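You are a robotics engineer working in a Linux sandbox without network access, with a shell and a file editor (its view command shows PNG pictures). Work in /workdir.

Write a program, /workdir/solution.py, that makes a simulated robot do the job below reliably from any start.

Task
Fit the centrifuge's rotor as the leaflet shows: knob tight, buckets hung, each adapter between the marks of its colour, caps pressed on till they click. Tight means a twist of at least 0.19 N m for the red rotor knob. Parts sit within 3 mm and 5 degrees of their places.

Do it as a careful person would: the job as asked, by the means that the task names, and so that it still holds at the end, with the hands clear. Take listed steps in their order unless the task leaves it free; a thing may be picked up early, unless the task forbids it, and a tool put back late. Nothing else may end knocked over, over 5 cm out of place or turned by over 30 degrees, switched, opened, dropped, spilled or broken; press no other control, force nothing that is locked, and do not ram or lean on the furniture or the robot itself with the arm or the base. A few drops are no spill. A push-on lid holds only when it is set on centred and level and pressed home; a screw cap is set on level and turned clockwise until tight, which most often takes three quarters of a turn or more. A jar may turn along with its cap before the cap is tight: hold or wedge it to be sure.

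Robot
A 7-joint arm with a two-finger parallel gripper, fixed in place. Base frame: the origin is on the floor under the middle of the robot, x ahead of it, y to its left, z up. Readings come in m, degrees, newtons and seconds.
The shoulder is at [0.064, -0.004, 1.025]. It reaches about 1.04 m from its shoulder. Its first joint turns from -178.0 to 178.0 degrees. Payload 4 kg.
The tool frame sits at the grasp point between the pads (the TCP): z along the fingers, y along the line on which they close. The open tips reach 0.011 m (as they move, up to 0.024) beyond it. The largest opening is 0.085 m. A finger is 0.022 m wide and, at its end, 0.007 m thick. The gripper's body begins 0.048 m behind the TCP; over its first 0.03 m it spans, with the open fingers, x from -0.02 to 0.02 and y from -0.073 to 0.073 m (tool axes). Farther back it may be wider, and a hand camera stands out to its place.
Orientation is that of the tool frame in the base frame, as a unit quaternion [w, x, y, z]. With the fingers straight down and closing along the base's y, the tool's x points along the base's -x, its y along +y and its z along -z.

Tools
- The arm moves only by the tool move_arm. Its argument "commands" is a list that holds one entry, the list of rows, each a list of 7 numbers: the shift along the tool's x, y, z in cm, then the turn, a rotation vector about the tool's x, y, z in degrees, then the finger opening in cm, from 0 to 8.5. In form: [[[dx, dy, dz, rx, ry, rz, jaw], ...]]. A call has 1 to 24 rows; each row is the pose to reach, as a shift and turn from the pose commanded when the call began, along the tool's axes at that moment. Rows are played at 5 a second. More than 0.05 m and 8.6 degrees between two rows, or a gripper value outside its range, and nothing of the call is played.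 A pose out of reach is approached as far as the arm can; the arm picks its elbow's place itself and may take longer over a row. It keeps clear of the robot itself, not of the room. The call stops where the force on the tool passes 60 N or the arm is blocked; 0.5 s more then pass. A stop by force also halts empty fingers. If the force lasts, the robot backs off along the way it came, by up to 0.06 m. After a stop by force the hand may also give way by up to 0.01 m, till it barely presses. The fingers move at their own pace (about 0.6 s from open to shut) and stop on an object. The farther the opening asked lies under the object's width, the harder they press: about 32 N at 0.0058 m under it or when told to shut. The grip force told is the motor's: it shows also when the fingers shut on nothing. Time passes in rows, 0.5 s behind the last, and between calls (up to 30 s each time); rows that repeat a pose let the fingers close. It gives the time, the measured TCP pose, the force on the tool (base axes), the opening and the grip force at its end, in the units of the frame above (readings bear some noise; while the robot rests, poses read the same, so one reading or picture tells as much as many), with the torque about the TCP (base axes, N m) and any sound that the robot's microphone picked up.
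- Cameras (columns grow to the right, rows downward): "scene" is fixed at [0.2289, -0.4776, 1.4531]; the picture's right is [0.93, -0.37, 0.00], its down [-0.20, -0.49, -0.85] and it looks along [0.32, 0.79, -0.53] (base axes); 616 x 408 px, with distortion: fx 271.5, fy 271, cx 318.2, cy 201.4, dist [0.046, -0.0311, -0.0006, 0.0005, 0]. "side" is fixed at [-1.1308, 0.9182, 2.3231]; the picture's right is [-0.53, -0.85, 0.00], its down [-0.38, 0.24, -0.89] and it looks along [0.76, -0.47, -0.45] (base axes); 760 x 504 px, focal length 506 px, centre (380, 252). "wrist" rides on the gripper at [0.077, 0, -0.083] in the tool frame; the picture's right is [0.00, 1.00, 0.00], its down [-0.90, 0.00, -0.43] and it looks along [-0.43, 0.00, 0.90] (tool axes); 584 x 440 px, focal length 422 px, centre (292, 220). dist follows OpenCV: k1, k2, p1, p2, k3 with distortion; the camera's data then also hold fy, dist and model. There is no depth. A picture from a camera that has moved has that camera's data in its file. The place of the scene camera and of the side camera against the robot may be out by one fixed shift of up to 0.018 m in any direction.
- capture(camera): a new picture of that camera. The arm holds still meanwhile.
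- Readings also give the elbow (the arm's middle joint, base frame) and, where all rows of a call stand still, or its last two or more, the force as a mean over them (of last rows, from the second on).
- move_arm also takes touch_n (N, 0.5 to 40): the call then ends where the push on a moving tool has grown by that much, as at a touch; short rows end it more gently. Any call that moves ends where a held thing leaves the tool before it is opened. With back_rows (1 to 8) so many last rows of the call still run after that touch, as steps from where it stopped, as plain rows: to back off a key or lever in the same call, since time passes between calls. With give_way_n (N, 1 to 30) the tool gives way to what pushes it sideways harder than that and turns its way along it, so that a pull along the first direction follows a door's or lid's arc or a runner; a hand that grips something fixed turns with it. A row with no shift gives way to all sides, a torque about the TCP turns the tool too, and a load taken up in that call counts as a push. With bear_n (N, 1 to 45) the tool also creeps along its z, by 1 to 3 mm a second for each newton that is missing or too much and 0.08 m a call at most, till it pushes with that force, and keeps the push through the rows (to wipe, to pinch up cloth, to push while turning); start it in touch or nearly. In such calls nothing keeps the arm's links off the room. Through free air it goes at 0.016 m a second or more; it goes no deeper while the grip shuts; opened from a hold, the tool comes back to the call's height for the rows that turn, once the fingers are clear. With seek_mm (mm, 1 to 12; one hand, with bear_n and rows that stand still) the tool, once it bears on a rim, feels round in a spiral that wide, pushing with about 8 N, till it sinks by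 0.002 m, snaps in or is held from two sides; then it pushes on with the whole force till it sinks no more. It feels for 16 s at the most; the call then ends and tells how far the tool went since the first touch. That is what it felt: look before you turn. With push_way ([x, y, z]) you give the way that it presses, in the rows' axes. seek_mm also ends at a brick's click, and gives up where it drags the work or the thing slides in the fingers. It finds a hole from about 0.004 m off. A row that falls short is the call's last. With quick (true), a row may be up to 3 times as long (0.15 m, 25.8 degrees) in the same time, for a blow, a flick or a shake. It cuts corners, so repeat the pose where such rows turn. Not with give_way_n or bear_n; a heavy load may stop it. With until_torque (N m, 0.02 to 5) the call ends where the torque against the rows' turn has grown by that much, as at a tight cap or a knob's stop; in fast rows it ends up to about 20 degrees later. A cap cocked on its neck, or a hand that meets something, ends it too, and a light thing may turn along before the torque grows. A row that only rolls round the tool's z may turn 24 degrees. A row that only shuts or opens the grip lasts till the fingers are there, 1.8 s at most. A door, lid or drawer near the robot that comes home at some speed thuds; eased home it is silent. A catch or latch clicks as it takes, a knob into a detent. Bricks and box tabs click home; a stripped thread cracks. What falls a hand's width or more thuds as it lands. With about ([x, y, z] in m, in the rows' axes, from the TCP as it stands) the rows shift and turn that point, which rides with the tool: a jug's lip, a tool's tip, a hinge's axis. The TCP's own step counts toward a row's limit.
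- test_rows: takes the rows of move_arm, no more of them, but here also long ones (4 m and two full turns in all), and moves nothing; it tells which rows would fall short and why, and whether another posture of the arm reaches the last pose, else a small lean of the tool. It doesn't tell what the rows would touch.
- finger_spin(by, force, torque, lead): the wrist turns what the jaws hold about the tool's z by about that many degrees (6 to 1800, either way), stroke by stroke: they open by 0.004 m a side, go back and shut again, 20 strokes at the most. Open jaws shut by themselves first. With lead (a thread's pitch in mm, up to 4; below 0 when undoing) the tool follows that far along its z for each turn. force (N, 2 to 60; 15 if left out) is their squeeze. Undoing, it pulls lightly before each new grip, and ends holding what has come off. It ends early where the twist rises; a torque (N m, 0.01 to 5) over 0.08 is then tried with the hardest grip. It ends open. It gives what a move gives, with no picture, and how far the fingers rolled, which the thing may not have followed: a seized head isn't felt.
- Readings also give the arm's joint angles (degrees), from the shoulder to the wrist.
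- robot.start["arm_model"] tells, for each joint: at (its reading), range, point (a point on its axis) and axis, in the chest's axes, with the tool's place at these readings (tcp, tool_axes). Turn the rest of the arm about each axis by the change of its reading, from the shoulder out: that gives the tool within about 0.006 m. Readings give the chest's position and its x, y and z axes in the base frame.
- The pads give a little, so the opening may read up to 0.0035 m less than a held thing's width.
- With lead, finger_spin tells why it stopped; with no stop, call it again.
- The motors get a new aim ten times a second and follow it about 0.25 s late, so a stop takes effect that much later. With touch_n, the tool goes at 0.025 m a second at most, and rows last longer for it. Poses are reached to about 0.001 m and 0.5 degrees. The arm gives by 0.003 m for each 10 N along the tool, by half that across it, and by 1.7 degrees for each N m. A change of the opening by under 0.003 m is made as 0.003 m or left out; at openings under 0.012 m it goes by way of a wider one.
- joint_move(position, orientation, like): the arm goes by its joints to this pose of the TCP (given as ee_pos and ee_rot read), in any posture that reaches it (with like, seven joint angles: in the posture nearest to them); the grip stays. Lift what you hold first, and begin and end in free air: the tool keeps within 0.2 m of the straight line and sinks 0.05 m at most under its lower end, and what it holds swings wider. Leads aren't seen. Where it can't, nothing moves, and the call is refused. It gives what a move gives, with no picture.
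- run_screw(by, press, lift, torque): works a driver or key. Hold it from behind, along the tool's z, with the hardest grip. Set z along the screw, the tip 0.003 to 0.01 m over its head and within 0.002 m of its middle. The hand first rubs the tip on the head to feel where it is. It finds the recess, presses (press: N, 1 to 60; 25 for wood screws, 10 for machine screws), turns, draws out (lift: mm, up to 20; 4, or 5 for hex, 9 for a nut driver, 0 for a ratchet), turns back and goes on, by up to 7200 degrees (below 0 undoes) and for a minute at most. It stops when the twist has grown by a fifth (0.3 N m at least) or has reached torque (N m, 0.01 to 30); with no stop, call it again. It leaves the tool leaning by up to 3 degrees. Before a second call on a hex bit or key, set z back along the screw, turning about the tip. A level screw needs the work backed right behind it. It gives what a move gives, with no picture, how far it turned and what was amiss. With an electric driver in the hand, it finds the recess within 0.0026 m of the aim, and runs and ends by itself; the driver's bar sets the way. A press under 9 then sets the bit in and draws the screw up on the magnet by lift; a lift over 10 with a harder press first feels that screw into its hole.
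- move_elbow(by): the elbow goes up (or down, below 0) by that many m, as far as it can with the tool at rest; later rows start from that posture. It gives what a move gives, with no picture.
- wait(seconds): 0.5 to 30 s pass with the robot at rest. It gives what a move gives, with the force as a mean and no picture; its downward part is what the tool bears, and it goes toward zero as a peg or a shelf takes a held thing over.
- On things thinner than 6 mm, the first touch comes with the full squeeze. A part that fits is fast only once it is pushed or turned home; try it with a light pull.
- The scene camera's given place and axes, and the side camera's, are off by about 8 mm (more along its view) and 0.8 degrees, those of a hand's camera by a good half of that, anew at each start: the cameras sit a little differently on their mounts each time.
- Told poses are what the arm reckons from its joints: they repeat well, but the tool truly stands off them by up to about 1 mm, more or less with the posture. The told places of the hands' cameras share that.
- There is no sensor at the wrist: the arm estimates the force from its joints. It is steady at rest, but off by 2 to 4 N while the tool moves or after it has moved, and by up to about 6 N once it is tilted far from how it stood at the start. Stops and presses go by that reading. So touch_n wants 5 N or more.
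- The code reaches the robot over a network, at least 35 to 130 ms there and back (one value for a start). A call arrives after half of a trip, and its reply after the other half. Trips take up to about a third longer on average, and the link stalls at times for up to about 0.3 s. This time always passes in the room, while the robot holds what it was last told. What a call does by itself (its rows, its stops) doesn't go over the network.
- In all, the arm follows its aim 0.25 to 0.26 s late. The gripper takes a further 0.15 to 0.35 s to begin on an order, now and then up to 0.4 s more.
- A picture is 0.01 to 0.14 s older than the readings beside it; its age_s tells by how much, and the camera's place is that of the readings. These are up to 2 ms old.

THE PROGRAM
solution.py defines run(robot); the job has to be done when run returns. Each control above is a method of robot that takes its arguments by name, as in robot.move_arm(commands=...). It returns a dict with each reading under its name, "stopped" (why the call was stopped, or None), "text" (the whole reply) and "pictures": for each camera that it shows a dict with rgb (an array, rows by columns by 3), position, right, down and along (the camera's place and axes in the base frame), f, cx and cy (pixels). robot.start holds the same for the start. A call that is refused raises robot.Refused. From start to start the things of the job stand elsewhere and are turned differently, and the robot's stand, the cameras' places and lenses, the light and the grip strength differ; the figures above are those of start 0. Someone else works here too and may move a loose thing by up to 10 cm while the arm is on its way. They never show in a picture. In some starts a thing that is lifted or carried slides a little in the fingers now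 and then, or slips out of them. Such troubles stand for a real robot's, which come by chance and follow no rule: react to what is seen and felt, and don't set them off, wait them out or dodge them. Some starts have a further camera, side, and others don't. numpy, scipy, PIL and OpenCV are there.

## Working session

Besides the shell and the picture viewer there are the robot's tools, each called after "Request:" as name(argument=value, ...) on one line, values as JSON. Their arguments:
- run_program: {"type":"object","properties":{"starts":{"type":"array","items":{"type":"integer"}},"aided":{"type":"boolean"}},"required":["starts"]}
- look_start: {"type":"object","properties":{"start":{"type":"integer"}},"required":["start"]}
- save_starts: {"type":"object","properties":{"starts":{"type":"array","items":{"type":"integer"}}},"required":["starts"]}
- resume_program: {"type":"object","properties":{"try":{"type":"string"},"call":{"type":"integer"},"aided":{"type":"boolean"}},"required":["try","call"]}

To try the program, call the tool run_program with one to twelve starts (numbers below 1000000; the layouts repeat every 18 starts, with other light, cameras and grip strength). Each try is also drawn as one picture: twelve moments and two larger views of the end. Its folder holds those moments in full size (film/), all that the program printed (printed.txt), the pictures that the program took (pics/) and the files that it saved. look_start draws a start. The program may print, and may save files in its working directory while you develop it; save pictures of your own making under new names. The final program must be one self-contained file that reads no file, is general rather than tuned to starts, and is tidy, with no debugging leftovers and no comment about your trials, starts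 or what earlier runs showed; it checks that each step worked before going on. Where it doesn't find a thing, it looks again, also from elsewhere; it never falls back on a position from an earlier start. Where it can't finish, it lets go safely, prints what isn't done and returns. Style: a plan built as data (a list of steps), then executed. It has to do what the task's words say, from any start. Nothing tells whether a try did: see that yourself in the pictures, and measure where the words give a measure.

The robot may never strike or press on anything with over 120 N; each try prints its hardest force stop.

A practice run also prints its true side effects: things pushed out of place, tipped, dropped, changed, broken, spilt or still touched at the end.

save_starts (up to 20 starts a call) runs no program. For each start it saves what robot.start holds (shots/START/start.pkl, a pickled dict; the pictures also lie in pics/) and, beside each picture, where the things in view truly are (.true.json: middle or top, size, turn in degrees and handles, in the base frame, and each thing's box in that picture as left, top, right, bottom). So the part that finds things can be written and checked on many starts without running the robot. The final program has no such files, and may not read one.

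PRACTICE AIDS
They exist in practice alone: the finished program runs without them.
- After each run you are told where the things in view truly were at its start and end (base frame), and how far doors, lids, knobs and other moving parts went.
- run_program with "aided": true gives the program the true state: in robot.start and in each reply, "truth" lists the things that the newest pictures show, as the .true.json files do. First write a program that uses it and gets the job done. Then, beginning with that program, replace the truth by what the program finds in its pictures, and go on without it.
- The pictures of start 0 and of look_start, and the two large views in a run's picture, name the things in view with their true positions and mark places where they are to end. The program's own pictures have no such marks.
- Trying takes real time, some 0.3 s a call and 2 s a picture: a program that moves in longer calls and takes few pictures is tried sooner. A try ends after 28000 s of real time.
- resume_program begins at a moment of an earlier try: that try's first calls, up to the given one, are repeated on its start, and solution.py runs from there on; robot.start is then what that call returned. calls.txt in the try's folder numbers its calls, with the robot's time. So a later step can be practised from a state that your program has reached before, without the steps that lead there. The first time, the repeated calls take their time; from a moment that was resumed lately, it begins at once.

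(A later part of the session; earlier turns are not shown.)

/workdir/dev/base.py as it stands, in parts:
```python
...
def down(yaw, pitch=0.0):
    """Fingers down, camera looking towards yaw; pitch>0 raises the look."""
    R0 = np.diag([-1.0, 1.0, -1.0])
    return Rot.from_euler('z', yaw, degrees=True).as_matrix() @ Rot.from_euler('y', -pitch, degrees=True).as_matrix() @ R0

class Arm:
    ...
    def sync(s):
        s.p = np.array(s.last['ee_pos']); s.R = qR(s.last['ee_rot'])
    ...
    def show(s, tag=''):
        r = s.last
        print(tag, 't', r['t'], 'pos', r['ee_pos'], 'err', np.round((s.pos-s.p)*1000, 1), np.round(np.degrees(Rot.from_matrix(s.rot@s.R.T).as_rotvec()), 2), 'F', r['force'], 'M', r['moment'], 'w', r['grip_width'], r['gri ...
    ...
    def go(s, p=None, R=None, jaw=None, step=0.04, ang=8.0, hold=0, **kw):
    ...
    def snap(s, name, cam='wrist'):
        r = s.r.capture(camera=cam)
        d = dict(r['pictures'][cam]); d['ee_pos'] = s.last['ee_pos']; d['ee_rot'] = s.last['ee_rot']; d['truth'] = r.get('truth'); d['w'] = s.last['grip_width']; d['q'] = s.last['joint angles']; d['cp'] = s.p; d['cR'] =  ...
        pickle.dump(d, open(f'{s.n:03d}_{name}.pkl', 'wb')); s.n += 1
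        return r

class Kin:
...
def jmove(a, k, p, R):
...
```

View /workdir/v/a.png

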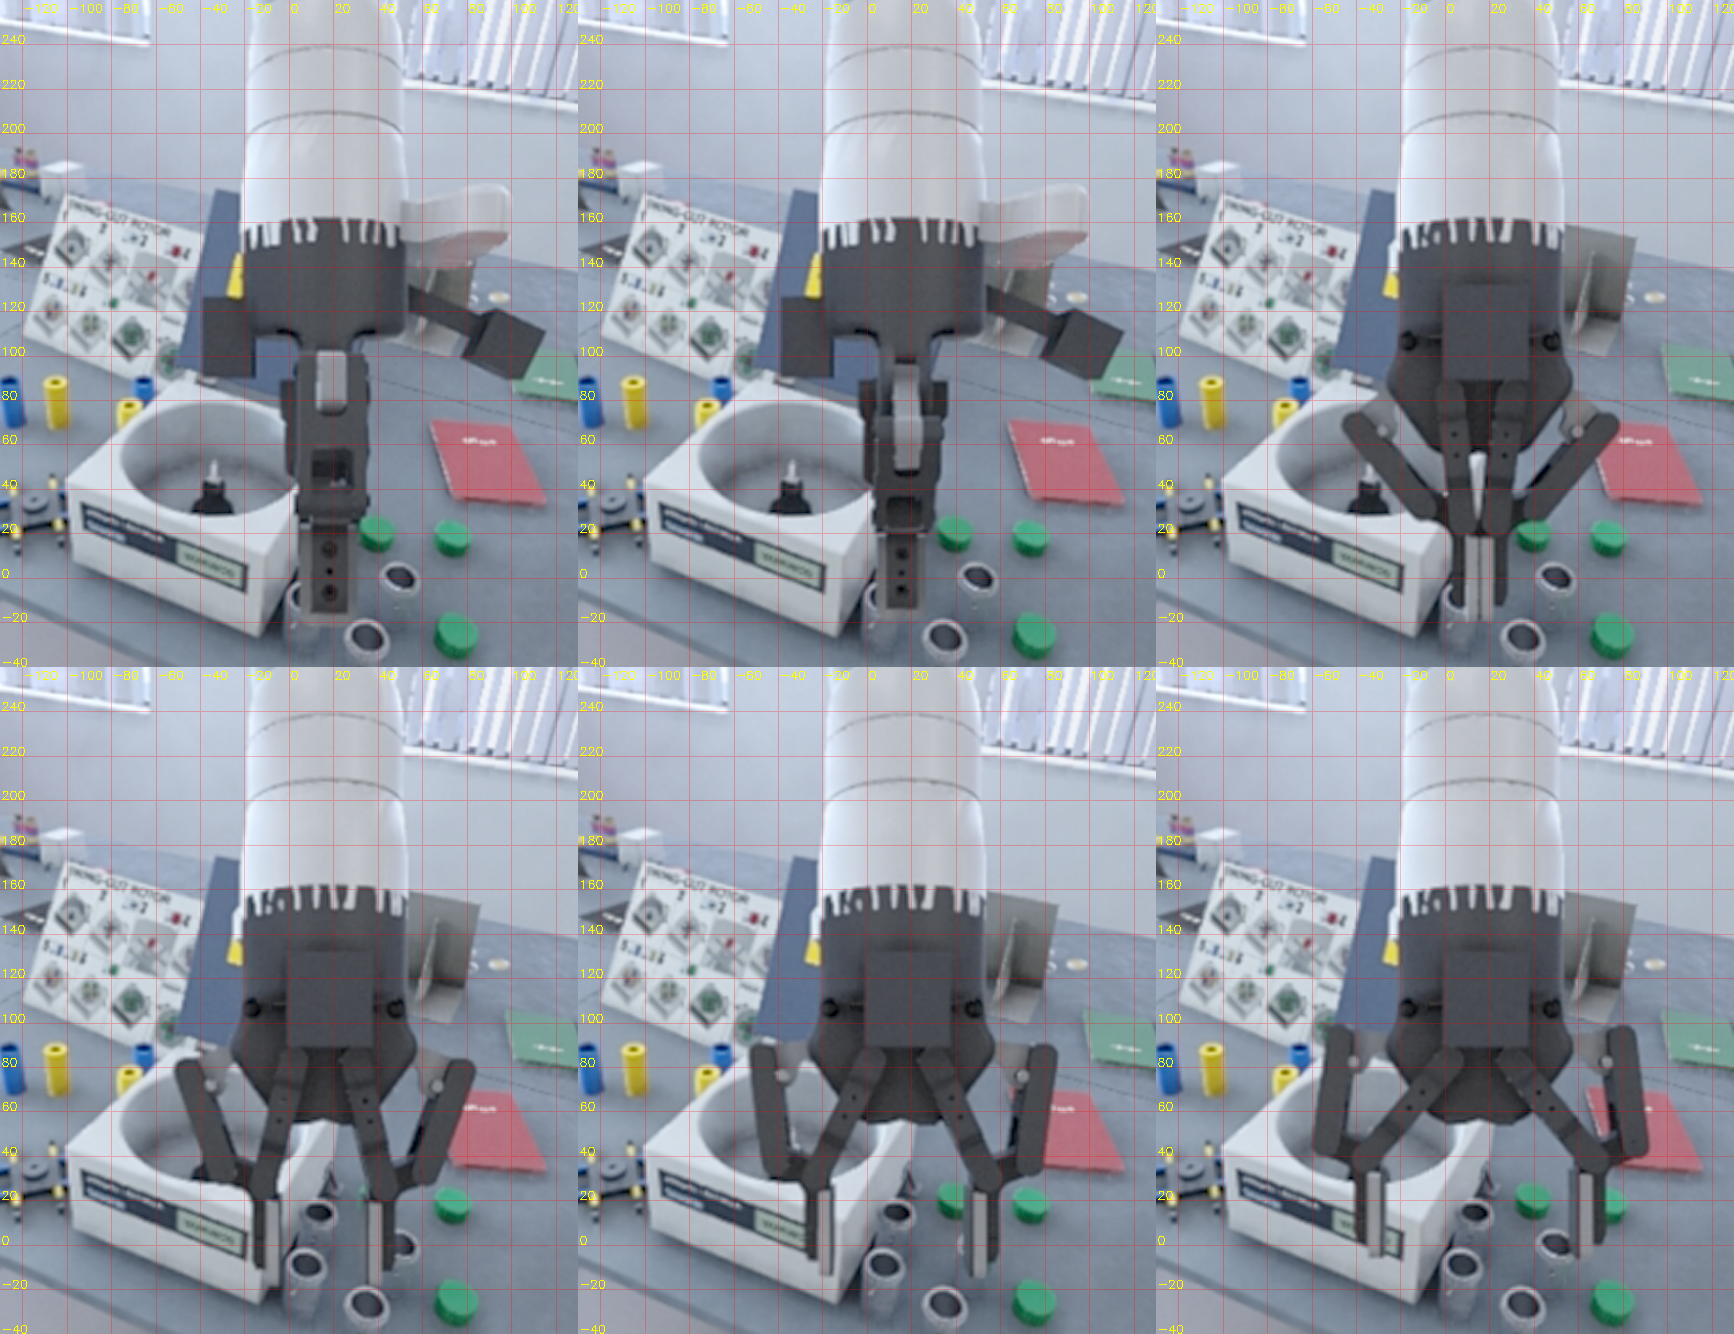

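View /workdir/v/b.png

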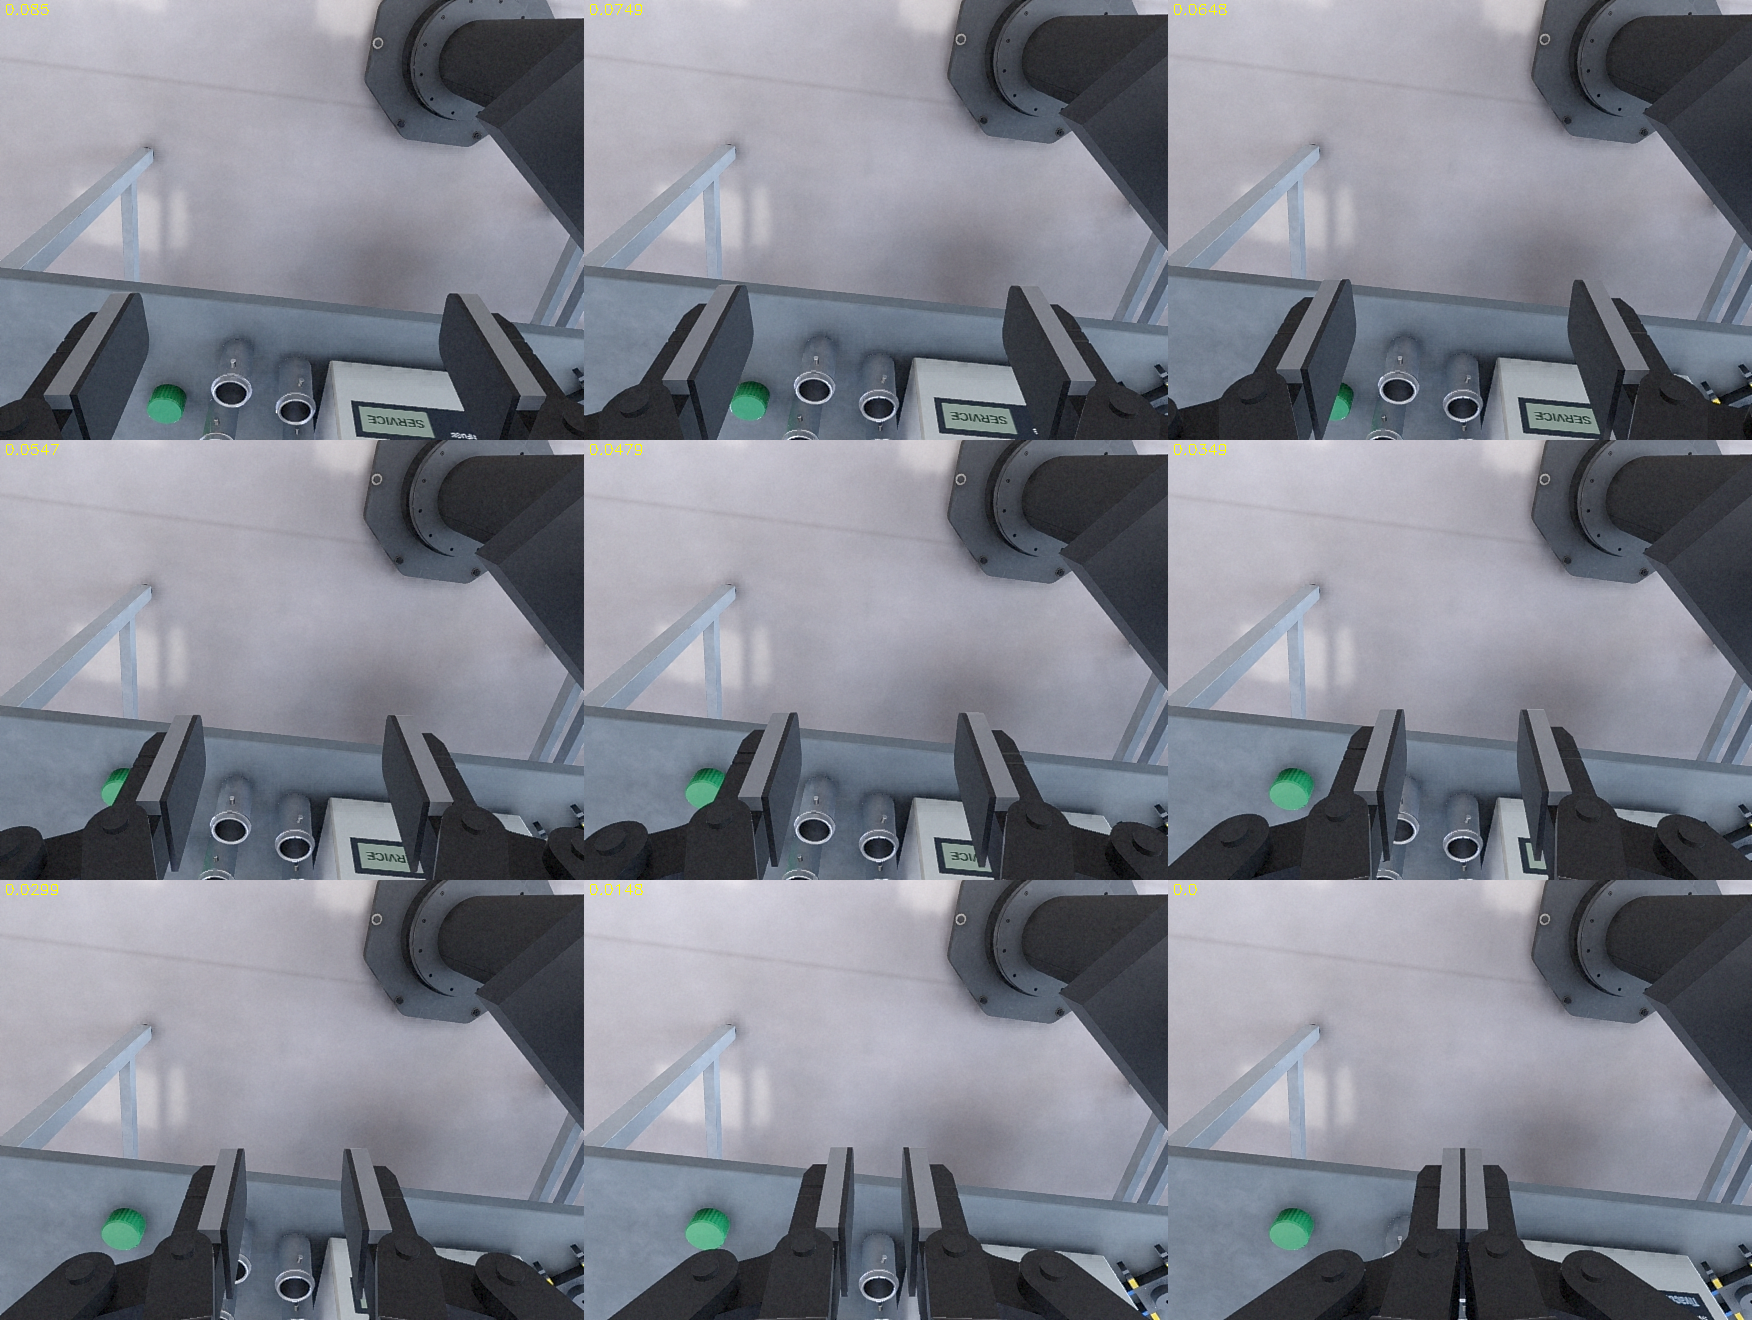

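```bash
cd /workdir && cat >> dev/base.py <<'EOF'

def tr(r, name):
    for t in r['truth']:
        if name in t['name'] and 'yaw' in t and t['centre'][2] > 0.79: print('   TRUE', t['name'], t['centre'], t['yaw'], t['tilt'], t['foot_top_z'])
def extra(r):
    print('   TXT', [l for l in r['text'].split('\n') if l.split(':')[0] not in ('t','ee_pos','ee_rot','force','moment','grip_width','gripper_force','joint angles','elbow','chest position','chest axes')], [k for k in r if k not in ('t','ee_pos','ee_rot','force','moment','grip_width','gripper_force','joint angles','elbow','chest position','chest axes','stopped','text','truth','pictures')])
Z = np.array([0, 0, 1.0])
S = np.array([0.5243, 0.1637, 0])
EOF
cat > dev/e4.py <<'EOF'
def run(robot):
    a = Arm(robot); k = Kin(robot.start)
    jmove(a, k, [0.4, 0.1, 1.1], down(200))
    p = np.array([0.3127, 0.3027, 0])
    jmove(a, k, p+Z*1.0, down(261.4))
    a.go(p+Z*0.83, jaw=6); a.show(); a.snap('pre')
    a.go(p+Z*0.780, step=0.015); a.show()
    r = a.go(jaw=0); a.show('grip'); extra(r); a.snap('grip')
    a.go(p+Z*0.96, step=0.03); a.show(); tr(a.snap('lift'), 'rotor')
    jmove(a, k, S+Z*0.96, down(308)); tr(a.snap('over'), 'rotor')
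    a.go(S+Z*0.92, step=0.02, hold=2); a.show(); tr(a.snap('over'), 'rotor')
    r = a.go(S+Z*0.865, step=0.004, touch_n=8); a.show('ins'); extra(r); tr(a.snap('in'), 'rotor')
    r = a.go(jaw=5); a.show(); extra(r)
    a.go(S+Z*0.97); tr(a.snap('done'), 'rotor')
    p = np.array([0.212, 0.4023, 0])
    jmove(a, k, p+Z*0.97, down(261.4))
    a.go(p+Z*0.82, jaw=6); a.show(); a.snap('pre')
    a.go(p+Z*0.768, step=0.015); a.show()
    r = a.go(jaw=0); a.show('grip'); extra(r); a.snap('grip')
    a.go(p+Z*0.96, step=0.03); a.show()
    jmove(a, k, S+Z*0.96, down(218)); tr(a.snap('over'), 'knob')
    a.go(S+Z*0.908, step=0.02, hold=2); a.show(); tr(a.snap('over'), 'knob')
    r = a.go(S+Z*0.885, step=0.002, touch_n=6); a.show('ins'); extra(r); tr(a.snap('in'), 'knob')
    for i in range(6):
        a.last = r = robot.finger_spin(by=360, force=20, torque=0.3, lead=1.25); a.sync(); a.show('spin'); extra(r); print(r['joint angles']); tr(a.snap('spin'), 'rotor')
        if r['stopped']: break
EOF
cat dev/base.py dev/e4.py > solution.py
```

```text
(no output)
```

Request:
run_program(starts=[0], aided=true)

```text
start 0: the program ran to its end; ended at 247 s after 43 calls; force stops 0; side effects: none; picture: runs/006_start0/film.png
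truly, at the start (base frame, m): rotor middle [0.313, 0.303, 0.755], turned 81.0 degrees; rotor bucket middle [0.55, -0.043, 0.778], turned -59.0 degrees; yellow tube adapter middle [0.486, 0.4, 0.783], turned 22.0 degrees; rotor bucket middle [0.584, -0.119, 0.778], turned -47.0 degrees; blue tube adapter middle [0.531, 0.463, 0.783], turned -49.0 degrees; rotor bucket middle [0.609, 0.023, 0.778], turned -42.0 degrees; yellow tube adapter middle [0.397, 0.509, 0.783], turned -61.0 degrees; rotor bucket middle [0.672, -0.065, 0.778], turned -42.0 degrees; blue tube adapter middle [0.331, 0.541, 0.783], turned -64.0 degrees; red rotor knob middle [0.212, 0.402, 0.75], turned -38.0 degrees; green bucket cap middle [0.736, 0.054, 0.753], turned -47.0 degrees; green bucket cap middle [0.832, 0.0, 0.753], turned 119.0 degrees; green bucket cap middle [0.684, -0.23, 0.753], turned 175.0 degrees; green bucket cap middle [0.72, -0.131, 0.753], turned -109.0 degrees; swing-out centrifuge lid middle [0.672, 0.279, 1.038], turned to 115.0 degrees (shut 0.0, open 115.0)
truly, at the end (base frame, m): rotor middle [0.524, 0.164, 0.847], turned 128.0 degrees; rotor bucket middle [0.55, -0.043, 0.778], turned -59.0 degrees; yellow tube adapter middle [0.486, 0.4, 0.783], turned 22.0 degrees; rotor bucket middle [0.584, -0.119, 0.778], turned -47.0 degrees; blue tube adapter middle [0.531, 0.463, 0.783], turned -49.0 degrees; rotor bucket middle [0.609, 0.023, 0.778], turned -42.0 degrees; yellow tube adapter middle [0.397, 0.509, 0.783], turned -61.0 degrees; rotor bucket middle [0.672, -0.065, 0.778], turned -42.0 degrees; blue tube adapter middle [0.331, 0.541, 0.783], turned -64.0 degrees; red rotor knob middle [0.524, 0.164, 0.872], turned -76.0 degrees; green bucket cap middle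 [0.736, 0.054, 0.753], turned -47.0 degrees; green bucket cap middle [0.832, 0.0, 0.753], turned 119.0 degrees; green bucket cap middle [0.684, -0.23, 0.753], turned 175.0 degrees; green bucket cap middle [0.72, -0.131, 0.753], turned -109.0 degrees; swing-out centrifuge lid middle [0.672, 0.279, 1.038], turned to 115.0 degrees (shut 0.0, open 115.0)
truly, parts that move: swing-out centrifuge lid turns from 0 (shut) to 115 (open) degrees: 115 at the start, 115 to 115 on the way, 115 at the end
 3'] ['mean force', 'fingers rolled', 'strokes']
[44.1, 37.1, 40.6, 91.1, -26.7, 61.9, -138.3]
   TRUE rotor [0.524, 0.164, 0.847] 128.0 0 [0.832, 0.862]
   TRUE red rotor knob [0.524, 0.164, 0.878] -81.0 0 [0.868, 0.888]
spin t 106.3 pos [0.5241, 0.1637, 0.8959] err [0. 0. 0.] [0. 0. 0.] F [-1.1, -0.3, -0.2] M [0.06, -0.14, -0.04] w 0.0479 0.0 stop None 
   TXT ['mean force: [-0.96, -0.23, -0.29]', 'fingers rolled: 360.0', 'strokes: 3'] ['mean force', 'fingers rolled', 'strokes']
[43.0, 36.5, 38.8, 91.6, -25.8, 60.8, -139.3]
   TRUE rotor [0.524, 0.164, 0.847] 128.0 0 [0.832, 0.862]
   TRUE red rotor knob [0.524, 0.164, 0.877] -82.0 0 [0.867, 0.887]
spin t 139.2 pos [0.5242, 0.164, 0.895] err [0. 0. 0.] [0. 0. 0.] F [-0.3, 0.3, 0.3] M [-0.05, -0.06, -0.11] w 0.0479 0.0 stop None 
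   TXT ['mean force: [-0.46, 0.31, 0.29]', 'fingers rolled: 360.0', 'strokes: 3'] ['mean force', 'fingers rolled', 'strokes']
[42.9, 36.3, 38.0, 91.8, -25.0, 60.1, -140.3]
   TRUE rotor [0.524, 0.164, 0.847] 128.0 0 [0.832, 0.862]
   TRUE red rotor knob [0.524, 0.164, 0.876] -82.0 0 [0.866, 0.886]
spin t 172.2 pos [0.5242, 0.1639, 0.894] err [0. 0. 0.] [0. 0. 0.] F [-0.8, -2.3, -0.4] M [0.33, -0.09, -0.05] w 0.0479 0.2 stop None 
   TXT ['mean force: [-0.95, -2.25, -0.42]', 'fingers rolled: 360.0', 'strokes: 3'] ['mean force', 'fingers rolled', 'strokes']
[43.1, 36.4, 37.8, 91.9, -24.4, 59.8, -141.2]
   TRUE rotor [0.524, 0.164, 0.847] 128.0 0 [0.832, 0.862]
   TRUE red rotor knob [0.524, 0.164, 0.875] -82.0 0 [0.865, 0.885]
spin t 205.1 pos [0.5243, 0.1643, 0.8928] err [0. 0. 0.] [0. 0. 0.] F [-0.6, 0.1, 1.8] M [0.06, -0.14, -0.02] w 0.0479 0.1 stop None 
   TXT ['mean force: [-0.62, 0.0, 1.67]', 'fingers rolled: 360.0', 'strokes: 3'] ['mean force', 'fingers rolled', 'strokes']
[43.0, 36.4, 37.6, 92.0, -24.4, 59.5, -141.2]
   TRUE rotor [0.524, 0.164, 0.847] 128.0 0 [0.832, 0.862]
   TRUE red rotor knob [0.524, 0.164, 0.873] -82.0 0 [0.863, 0.883]
spin t 246.5 pos [0.5238, 0.1642, 0.8923] err [0. 0. 0.] [0. 0. 0.] F [-1.1, 0.5, 2.0] M [-0.02, -0.2, -0.02] w 0.0479 0.1 stop the twist at the wrist rose to the torque asked for 
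   TXT ['mean force: [-1.0, 0.51, 2.1]', 'fingers rolled: 334.0', 'strokes: 4', 'stopped: the twist at the wrist rose to the torque asked for'] ['mean force', 'fingers rolled', 'strokes']
[34.8, 34.0, 23.5, 91.8, -14.4, 56.7, -95.3]
   TRUE rotor [0.524, 0.164, 0.847] 128.0 0 [0.832, 0.862]
   TRUE red rotor knob [0.524, 0.164, 0.872] -76.0 0 [0.862, 0.882]
```

```bash
cd /workdir; cat runs/006_start0/printed.txt; cat runs/006_start0/calls.txt | tr '\n' ';'
```

```text
J t 7.7 pos [0.4001, 0.0999, 1.0996] err [ 0.1 -0.1 -0.4] [-0.02  0.11  0.04] F [0.0, 0.8, -1.6] M [-0.05, 0.02, 0.0] w 0.0853 0.0 stop None 
     [16.2  5.7  0.  90.5 -0.  83.8  3.8] [16.5, 5.8, 0.4, 90.5, -0.1, 83.8, 3.9]
J t 10.0 pos [0.3125, 0.303, 1.0001] err [-0.2  0.3  0.1] [-0.25 -0.06  0.16] F [-1.1, -1.0, -0.6] M [0.27, -0.15, -0.08] w 0.0853 0.2 stop None 
     [50.  14.4  0.  98.5 -0.  67.  31.4] [48.7, 14.6, -1.8, 98.3, 0.7, 67.2, 30.9]
 t 11.5 pos [0.3129, 0.3027, 0.8297] err [ 0.2  0.  -0.3] [-0.07  0.09  0.09] F [0.1, -0.2, -0.7] M [0.03, 0.09, 0.05] w 0.0605 0.1 stop None 
 t 13.0 pos [0.3124, 0.3028, 0.7799] err [-0.3  0.1 -0.1] [-0.16  0.01  0.16] F [-0.5, -0.7, 0.5] M [0.13, -0.05, -0.08] w 0.0605 0.0 stop None 
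grip t 14.4 pos [0.3126, 0.3027, 0.78] err [-0.1  0.   0. ] [0.   0.   0.16] F [-0.4, -0.8, 0.0] M [0.08, -0.31, -0.11] w 0.036 31.7 stop None 
   TXT ['mean force: [-0.65, -0.54, 0.56]', "joints allow a turn about the tool's z of: [270.0, -210.0]"] ['mean force', "joints allow a turn about the tool's z of"]
 t 17.0 pos [0.3122, 0.3027, 0.9592] err [-0.5  0.  -0.8] [0.   0.   0.09] F [-0.6, 0.1, -4.3] M [0.02, -0.17, -0.12] w 0.036 30.9 stop None 
   TRUE rotor [0.313, 0.303, 0.934] 82.0 0 [0.919, 0.949]
J t 22.5 pos [0.5244, 0.1637, 0.9599] err [ 0.1  0.  -0.1] [ 0.15  0.05 -0.21] F [-1.7, -1.0, -2.3] M [0.18, -0.21, -0.16] w 0.036 31.9 stop None 
     [ 19.3  28.9   0.   84.3  -0.   66.8 108.7] [17.8, 29.0, -2.3, 84.2, 1.1, 66.9, 107.5]
   TRUE rotor [0.524, 0.164, 0.935] 128.0 0 [0.92, 0.95]
 t 24.0 pos [0.5243, 0.1642, 0.9202] err [0.  0.5 0.2] [ 0.15  0.05 -0.21] F [-0.9, -1.4, -1.4] M [0.3, -0.15, -0.07] w 0.036 31.9 stop None 
   TRUE rotor [0.524, 0.164, 0.895] 128.0 0 [0.88, 0.911]
STOP t 27.7 pos [0.5243, 0.1638, 0.8721] err [0.  0.1 7.1] [ 0.15  0.05 -0.21] F [-1.1, 0.5, -1.2] M [0.03, -0.18, 0.0] w 0.036 32.3 stop stopped in row 14: the force on the tool changed by as much as was asked; the commanded pose now lies on the row's line, as far along as the tool got 
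ins t 27.7 pos [0.5243, 0.1638, 0.8721] err [0. 0. 0.] [0. 0. 0.] F [-1.1, 0.5, -1.2] M [0.03, -0.18, 0.0] w 0.036 32.3 stop stopped in row 14: the force on the tool changed by as much as was asked; the commanded pose now lies on the row's line, as far along as the tool got 
   TXT ["joints allow a turn about the tool's z of: [330.0, -120.0]", "stopped in row 14: the force on the tool changed by as much as was asked; the commanded pose now lies on the row's line, as far along as the tool got"] ["joints allow a turn about the tool's z of", 'stopped in row 14']
   TRUE rotor [0.524, 0.164, 0.847] 128.0 0 [0.832, 0.862]
 t 28.9 pos [0.5245, 0.1638, 0.8723] err [0.2 0.  0.2] [-0.05 -0.1  -0.  ] F [-1.0, 0.5, 1.5] M [0.03, -0.18, 0.0] w 0.0504 0.0 stop None 
   TXT ['mean force: [-1.2, 0.49, 0.76]', "joints allow a turn about the tool's z of: [330.0, -120.0]"] ['mean force', "joints allow a turn about the tool's z of"]
   TRUE rotor [0.524, 0.164, 0.847] 128.0 0 [0.832, 0.862]
J t 36.0 pos [0.2123, 0.4022, 0.9708] err [ 0.3 -0.1  0.8] [-0.07  0.09  0.16] F [-0.5, -0.4, 0.5] M [0.23, -0.14, -0.04] w 0.0504 0.1 stop None 
     [69.2 20.6  0.  95.6 -0.  63.7 12.3] [67.4, 20.8, -2.4, 95.4, 0.9, 64.0, 11.6]
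 t 37.4 pos [0.2117, 0.4025, 0.819] err [-0.3  0.2 -1. ] [-0.32  0.02  0.16] F [-1.3, 0.3, 0.3] M [0.06, -0.23, -0.04] w 0.0605 0.1 stop None 
 t 38.9 pos [0.2116, 0.4026, 0.768] err [-0.4  0.3  0. ] [-0.16  0.01  0.16] F [0.3, -0.1, 1.0] M [-0.05, -0.02, 0.1] w 0.0605 0.0 stop None 
grip t 40.7 pos [0.2115, 0.4026, 0.7682] err [-0.5  0.3  0.2] [-0.16  0.01  0.16] F [0.4, -0.3, 0.9] M [-0.04, -0.03, 0.11] w 0.032 31.7 stop None 
   TXT ['mean force: [0.32, -0.07, 0.94]', "joints allow a turn about the tool's z of: [240.0, -220.0]"] ['mean force', "joints allow a turn about the tool's z of"]
 t 43.6 pos [0.2112, 0.4021, 0.9595] err [-0.8 -0.2 -0.5] [-0.16  0.01  0.16] F [0.7, 0.0, -0.7] M [0.08, 0.02, -0.1] w 0.032 31.8 stop None 
J t 47.2 pos [0.524, 0.1638, 0.9601] err [-0.3  0.1  0.1] [ 0.15 -0.07  0.28] F [-0.4, -0.7, 0.6] M [0.15, -0.11, 0.01] w 0.032 31.8 stop None 
     [19.3 28.9  0.  84.3 -0.  66.8 18.7] [19.1, 28.8, -0.2, 84.4, -0.1, 66.7, 19.1]
   TRUE red rotor knob [0.524, 0.164, 0.942] -81.0 0 [0.932, 0.952]
 t 48.9 pos [0.5242, 0.164, 0.9079] err [-0.1  0.3 -0.1] [ 0.15 -0.07  0.28] F [-0.4, -1.4, 0.9] M [0.3, -0.16, 0.03] w 0.032 32.2 stop None 
   TRUE red rotor knob [0.524, 0.164, 0.89] -81.0 0 [0.88, 0.9]
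STOP t 51.4 pos [0.5244, 0.1639, 0.8979] err [ 0.1  0.2 12.9] [ 0.04 -0.11  0.28] F [-0.9, 0.2, -0.5] M [-0.04, -0.21, -0.07] w 0.032 31.8 stop stopped in row 9: the force on the tool changed by as much as was asked; the commanded pose now lies on the row's line, as far along as the tool got 
ins t 51.4 pos [0.5244, 0.1639, 0.8979] err [0. 0. 0.] [0. 0. 0.] F [-0.9, 0.2, -0.5] M [-0.04, -0.21, -0.07] w 0.032 31.8 stop stopped in row 9: the force on the tool changed by as much as was asked; the commanded pose now lies on the row's line, as far along as the tool got 
   TXT ["joints allow a turn about the tool's z of: [240.0, -210.0]", "stopped in row 9: the force on the tool changed by as much as was asked; the commanded pose now lies on the row's line, as far along as the tool got"] ["joints allow a turn about the tool's z of", 'stopped in row 9']
   TRUE red rotor knob [0.524, 0.164, 0.88] -81.0 0 [0.87, 0.89]
spin t 74.1 pos [0.5242, 0.1638, 0.8969] err [0. 0. 0.] [0. 0. 0.] F [-0.6, -1.5, -0.6] M [0.24, -0.19, -0.11] w 0.0479 0.1 stop None 
   TXT ['mean force: [-0.57, -1.62, -0.66]', 'fingers rolled: 360.0', 'strokes: 3'] ['mean force', 'fingers rolled', 'strokes']
[44.1, 37.1, 40.6, 91.1, -26.7, 61.9, -138.3]
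   TRUE rotor [0.524, 0.164, 0.847] 128.0 0 [0.832, 0.862]
   TRUE red rotor knob [0.524, 0.164, 0.878] -81.0 0 [0.868, 0.888]
spin t 106.3 pos [0.5241, 0.1637, 0.8959] err [0. 0. 0.] [0. 0. 0.] F [-1.1, -0.3, -0.2] M [0.06, -0.14, -0.04] w 0.0479 0.0 stop None 
   TXT ['mean force: [-0.96, -0.23, -0.29]', 'fingers rolled: 360.0', 'strokes: 3'] ['mean force', 'fingers rolled', 'strokes']
[43.0, 36.5, 38.8, 91.6, -25.8, 60.8, -139.3]
   TRUE rotor [0.524, 0.164, 0.847] 128.0 0 [0.832, 0.862]
   TRUE red rotor knob [0.524, 0.164, 0.877] -82.0 0 [0.867, 0.887]
spin t 139.2 pos [0.5242, 0.164, 0.895] err [0. 0. 0.] [0. 0. 0.] F [-0.3, 0.3, 0.3] M [-0.05, -0.06, -0.11] w 0.0479 0.0 stop None 
   TXT ['mean force: [-0.46, 0.31, 0.29]', 'fingers rolled: 360.0', 'strokes: 3'] ['mean force', 'fingers rolled', 'strokes']
[42.9, 36.3, 38.0, 91.8, -25.0, 60.1, -140.3]
   TRUE rotor [0.524, 0.164, 0.847] 128.0 0 [0.832, 0.862]
   TRUE red rotor knob [0.524, 0.164, 0.876] -82.0 0 [0.866, 0.886]
spin t 172.2 pos [0.5242, 0.1639, 0.894] err [0. 0. 0.] [0. 0. 0.] F [-0.8, -2.3, -0.4] M [0.33, -0.09, -0.05] w 0.0479 0.2 stop None 
   TXT ['mean force: [-0.95, -2.25, -0.42]', 'fingers rolled: 360.0', 'strokes: 3'] ['mean force', 'fingers rolled', 'strokes']
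[43.1, 36.4, 37.8, 91.9, -24.4, 59.8, -141.2]
   TRUE rotor [0.524, 0.164, 0.847] 128.0 0 [0.832, 0.862]
   TRUE red rotor knob [0.524, 0.164, 0.875] -82.0 0 [0.865, 0.885]
spin t 205.1 pos [0.5243, 0.1643, 0.8928] err [0. 0. 0.] [0. 0. 0.] F [-0.6, 0.1, 1.8] M [0.06, -0.14, -0.02] w 0.0479 0.1 stop None 
   TXT ['mean force: [-0.62, 0.0, 1.67]', 'fingers rolled: 360.0', 'strokes: 3'] ['mean force', 'fingers rolled', 'strokes']
[43.0, 36.4, 37.6, 92.0, -24.4, 59.5, -141.2]
   TRUE rotor [0.524, 0.164, 0.847] 128.0 0 [0.832, 0.862]
   TRUE red rotor knob [0.524, 0.164, 0.873] -82.0 0 [0.863, 0.883]
spin t 246.5 pos [0.5238, 0.1642, 0.8923] err [0. 0. 0.] [0. 0. 0.] F [-1.1, 0.5, 2.0] M [-0.02, -0.2, -0.02] w 0.0479 0.1 stop the twist at the wrist rose to the torque asked for 
   TXT ['mean force: [-1.0, 0.51, 2.1]', 'fingers rolled: 334.0', 'strokes: 4', 'stopped: the twist at the wrist rose to the torque asked for'] ['mean force', 'fingers rolled', 'strokes']
[34.8, 34.0, 23.5, 91.8, -14.4, 56.7, -95.3]
   TRUE rotor [0.524, 0.164, 0.847] 128.0 0 [0.832, 0.862]
   TRUE red rotor knob [0.524, 0.164, 0.872] -76.0 0 [0.862, 0.882]
1 7.7 s joint_move;2 10.0 s joint_move;3 11.5 s move_arm;4 11.6 s capture;5 13.0 s move_arm;6 14.4 s move_arm;7 14.5 s capture;8 17.0 s move_arm;9 17.1 s capture;10 22.5 s joint_move;11 22.6 s capture;12 24.0 s move_arm;13 24.1 s capture;14 27.7 s move_arm;15 27.8 s capture;16 28.9 s move_arm;17 30.3 s move_arm;18 30.4 s capture;19 36.0 s joint_move;20 37.4 s move_arm;21 37.5 s capture;22 38.9 s move_arm;23 40.7 s move_arm;24 40.8 s capture;25 43.6 s move_arm;26 47.2 s joint_move;27 47.3 s capture;28 48.9 s move_arm;29 49.0 s capture;30 51.4 s move_arm;31 51.5 s capture;32 74.1 s finger_spin;33 74.2 s capture;34 106.3 s finger_spin;35 106.4 s capture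;36 139.2 s finger_spin;37 139.3 s capture;38 172.2 s finger_spin;39 172.3 s capture;40 205.1 s finger_spin;41 205.2 s capture;42 246.5 s finger_spin;43 246.6 s capture;
```

```bash
cd /workdir && cat > dev/e5.py <<'EOF'
def U(a): return np.array([np.cos(np.radians(a)), np.sin(np.radians(a)), 0])
def near(r, name, p):
    t = min([t for t in r['truth'] if name in t['name']], key=lambda t: np.linalg.norm(np.array(t['centre'])-p))
    print('   TRUE', t['name'], t['centre'], t['yaw'], t['tilt'], t['foot_top_z'])
def run(robot):
    a = Arm(robot); k = Kin(robot.start)
    a.go(S+Z*0.889); a.go(jaw=0, hold=3); a.show('grip'); extra(a.last)
    for i in range(4):
        a.go(R=a.R@Rot.from_euler('z', 1.0, degrees=True).as_matrix(), hold=3); a.show('tw'); extra(a.last)
        if abs(a.last['moment'][2]) > 0.3: break
    a.go(jaw=5, hold=3); a.show('open'); tr(a.snap('k'), 'knob')
    a.go(S+Z*1.0)
    for p, pin, look, slot in [((0.584, -0.1193), 43, 90, -90), ((0.672, -0.065), 48, 180, 180)]:
        p = np.r_[p, 0]; T = S+0.062*U(38+slot); tpin = 38+slot+90
        tpin = pin+(tpin-pin+90) % 180-90
        jmove(a, k, p+Z*1.0, down(pin+look))
        a.go(p+Z*0.87, jaw=6.6); a.show(); a.snap('pre')
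        a.go(p+Z*0.8225, step=0.015); a.show()
        r = a.go(jaw=0); a.show('grip'); extra(r); near(a.snap('grip'), 'rotor bucket', a.p)
        a.go(p+Z*1.0, step=0.03); a.show(); near(a.snap('lift'), 'rotor bucket', a.p)
        jmove(a, k, T+Z*1.0, down(tpin+look)); near(a.snap('over'), 'rotor bucket', a.p)
        a.go(T+Z*0.94, step=0.02, hold=2); a.show(); near(a.snap('over'), 'rotor bucket', a.p)
        r = a.go(T+Z*0.866, step=0.004, touch_n=7); a.show('ins'); near(a.snap('in'), 'rotor bucket', a.p)
        r = a.go(jaw=6.2); a.show(); extra(r)
        a.go(T+Z*0.94); near(a.snap('done'), 'rotor bucket', a.p); a.go(T+Z*1.0)
    for p, look, slot, nm in [((0.3968, 0.5089), 270, -90, 'yellow'), ((0.3306, 0.541), 270, 180, 'blue')]:
        p = np.r_[p, 0]; T = S+0.062*U(38+slot)
        jmove(a, k, p+Z*1.0, down(240))
        a.go(p+Z*0.88, jaw=5.5); a.show(); a.snap('pre')
        a.go(p+Z*0.8375, step=0.015); a.show()
        r = a.go(jaw=0); a.show('grip'); extra(r); near(a.snap('grip'), nm, a.p)
        a.go(p+Z*1.01, step=0.03); a.show(); near(a.snap('lift'), nm, a.p)
        jmove(a, k, T+Z*1.01, down(38+look)); near(a.snap('over'), nm, a.p)
        a.go(T+Z*0.972, step=0.02, hold=2); a.show(); near(a.snap('over'), nm, a.p)
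        r = a.go(T+Z*0.885, step=0.004, touch_n=7); a.show('ins'); near(a.snap('in'), nm, a.p)
        r = a.go(jaw=5.0); a.show(); extra(r)
        a.go(T+Z*0.94); near(a.snap('done'), nm, a.p); a.go(T+Z*1.0)
    for p, look, slot, nm in [((0.6841, -0.2299), 90, -90, 'cap'), ((0.72, -0.131), 90, 180, 'cap')]:
        p = np.r_[p, 0]; T = S+0.062*U(38+slot)
        jmove(a, k, p+Z*0.95, down(170))
        a.go(p+Z*0.82, jaw=6.8); a.show(); a.snap('pre')
        a.go(p+Z*0.766, step=0.015); a.show()
        r = a.go(jaw=0); a.show('grip'); extra(r); near(a.snap('grip'), nm, a.p)
        a.go(p+Z*0.95, step=0.03); a.show(); near(a.snap('lift'), nm, a.p)
        jmove(a, k, T+Z*0.97, down(38+look)); near(a.snap('over'), nm, a.p)
        a.go(T+Z*0.915, step=0.02, hold=2); a.show(); near(a.snap('over'), nm, a.p)
        r = a.go(T+Z*0.88, step=0.003, touch_n=7); a.show('ins'); extra(r); near(a.snap('in'), nm, a.p)
        for i in range(10):
            r = a.go(a.p-Z*0.002, hold=2); a.show('press'); extra(r)
            if 'click' in r['text'] or r['force'][2] > 45: break
        near(a.snap('in'), nm, a.p)
        a.go(a.pos); r = a.go(jaw=6.3); a.show(); extra(r)
        a.go(T+Z*0.94); near(a.snap('done'), nm, a.p); a.go(T+Z*1.0)
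EOF
cat dev/base.py dev/e5.py > solution.py
```

```text
(no output)
```

Request:
resume_program(try="006_start0", call=42, aided=true)

```text
start 0: the program ran to its end; ended at 438 s after 138 calls; force stops 0; side effects: none; picture: runs/007_start0/film.png
truly, at the start (base frame, m): rotor middle [0.313, 0.303, 0.755], turned 81.0 degrees; rotor bucket middle [0.55, -0.043, 0.778], turned -59.0 degrees; yellow tube adapter middle [0.486, 0.4, 0.783], turned 22.0 degrees; rotor bucket middle [0.584, -0.119, 0.778], turned -47.0 degrees; blue tube adapter middle [0.531, 0.463, 0.783], turned -49.0 degrees; rotor bucket middle [0.609, 0.023, 0.778], turned -42.0 degrees; yellow tube adapter middle [0.397, 0.509, 0.783], turned -61.0 degrees; rotor bucket middle [0.672, -0.065, 0.778], turned -42.0 degrees; blue tube adapter middle [0.331, 0.541, 0.783], turned -64.0 degrees; red rotor knob middle [0.212, 0.402, 0.75], turned -38.0 degrees; green bucket cap middle [0.736, 0.054, 0.753], turned -47.0 degrees; green bucket cap middle [0.832, 0.0, 0.753], turned 119.0 degrees; green bucket cap middle [0.684, -0.23, 0.753], turned 175.0 degrees; green bucket cap middle [0.72, -0.131, 0.753], turned -109.0 degrees; swing-out centrifuge lid middle [0.672, 0.279, 1.038], turned to 115.0 degrees (shut 0.0, open 115.0)
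truly, at the end (base frame, m): rotor middle [0.524, 0.164, 0.847], turned 131.0 degrees; rotor bucket middle [0.55, -0.043, 0.778], turned -59.0 degrees; yellow tube adapter middle [0.486, 0.4, 0.783], turned 22.0 degrees; rotor bucket middle [0.565, 0.117, 0.828], turned -49.0 degrees; blue tube adapter middle [0.531, 0.463, 0.783], turned -49.0 degrees; rotor bucket middle [0.609, 0.023, 0.778], turned -42.0 degrees; yellow tube adapter middle [0.564, 0.117, 0.837], turned 10.0 degrees; rotor bucket middle [0.478, 0.123, 0.828], turned 41.0 degrees; blue tube adapter middle [0.478, 0.123, 0.837], turned 6.0 degrees; red rotor knob middle [0.524, 0.164, 0.872], turned -76.0 degrees; green bucket cap middle [0.736, 0.054, 0.753], turned -47.0 degrees; green bucket cap middle [0.832, 0.0, 0.753], turned 119.0 degrees; green bucket cap middle [0.565, 0.117, 0.872], turned 136.0 degrees; green bucket cap middle [0.479, 0.123, 0.874], turned -153.0 degrees; swing-out centrifuge lid middle [0.672, 0.279, 1.038], turned to 115.0 degrees (shut 0.0, open 115.0)
truly, parts that move: swing-out centrifuge lid turns from 0 (shut) to 115 (open) degrees: 115 at the start, 115 to 115 on the way, 115 at the end
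: [-5.19, -2.09, 13.57]', "joints allow a turn about the tool's z of: [170.0, -300.0]"] ['mean force', "joints allow a turn about the tool's z of"]
press t 427.9 pos [0.4762, 0.1259, 0.8884] err [0.7 0.2 7.2] [-0.15 -0.57 -0.  ] F [-4.0, -1.4, 16.4] M [-0.02, -0.33, -0.06] w 0.05 32.0 stop None 
   TXT ['mean force: [-4.16, -1.39, 16.33]', "joints allow a turn about the tool's z of: [170.0, -300.0]"] ['mean force', "joints allow a turn about the tool's z of"]
press t 429.1 pos [0.4762, 0.1258, 0.8884] err [0.7 0.1 9.2] [-0.15 -0.57 -0.  ] F [-4.6, -1.4, 18.4] M [-0.06, -0.34, -0.04] w 0.05 31.8 stop None 
   TXT ['mean force: [-4.61, -1.55, 18.48]', "joints allow a turn about the tool's z of: [170.0, -300.0]"] ['mean force', "joints allow a turn about the tool's z of"]
press t 430.3 pos [0.4765, 0.1259, 0.8876] err [ 1.   0.2 10.4] [-0.3  -0.62 -0.  ] F [-5.6, -1.9, 21.8] M [-0.06, -0.3, 0.02] w 0.05 31.7 stop None 
   TXT ['mean force: [-5.98, -2.35, 21.91]', "joints allow a turn about the tool's z of: [170.0, -300.0]"] ['mean force', "joints allow a turn about the tool's z of"]
press t 431.4 pos [0.4765, 0.1259, 0.8873] err [ 1.   0.2 12.1] [-0.15 -0.57 -0.  ] F [-6.3, -2.1, 25.7] M [-0.07, -0.26, 0.0] w 0.05 32.6 stop None 
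   TXT ['mean force: [-6.4, -2.09, 25.46]', "joints allow a turn about the tool's z of: [170.0, -300.0]"] ['mean force', "joints allow a turn about the tool's z of"]
press t 432.6 pos [0.4763, 0.1257, 0.8868] err [ 0.8  0.  13.6] [-0.15 -0.57 -0.  ] F [-6.7, -2.3, 27.4] M [-0.07, -0.24, 0.0] w 0.05 31.6 stop None 
   TXT ['mean force: [-6.9, -2.28, 27.63]', "joints allow a turn about the tool's z of: [170.0, -300.0]"] ['mean force', "joints allow a turn about the tool's z of"]
press t 433.8 pos [0.4763, 0.1257, 0.8865] err [ 0.8  0.  15.3] [-0.1  -0.46 -0.  ] F [-8.0, -2.7, 31.9] M [-0.02, -0.17, 0.02] w 0.05 31.9 stop None 
   TXT ['mean force: [-7.91, -2.76, 31.76]', "joints allow a turn about the tool's z of: [170.0, -300.0]"] ['mean force', "joints allow a turn about the tool's z of"]
   TRUE green bucket cap [0.476, 0.126, 0.875] -152.0 10 [0.857, 0.893]
 t 435.9 pos [0.4766, 0.125, 0.8862] err [ 0.3 -0.7 -0.3] [ 0.1  -0.05  0.  ] F [-1.2, -0.7, 0.7] M [0.15, -0.24, -0.07] w 0.0634 0.0 stop None 
   TXT ['mean force: [-1.64, -0.69, 1.94]', "joints allow a turn about the tool's z of: [170.0, -300.0]"] ['mean force', "joints allow a turn about the tool's z of"]
   TRUE green bucket cap [0.479, 0.123, 0.874] -153.0 1 [0.86, 0.887]
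```

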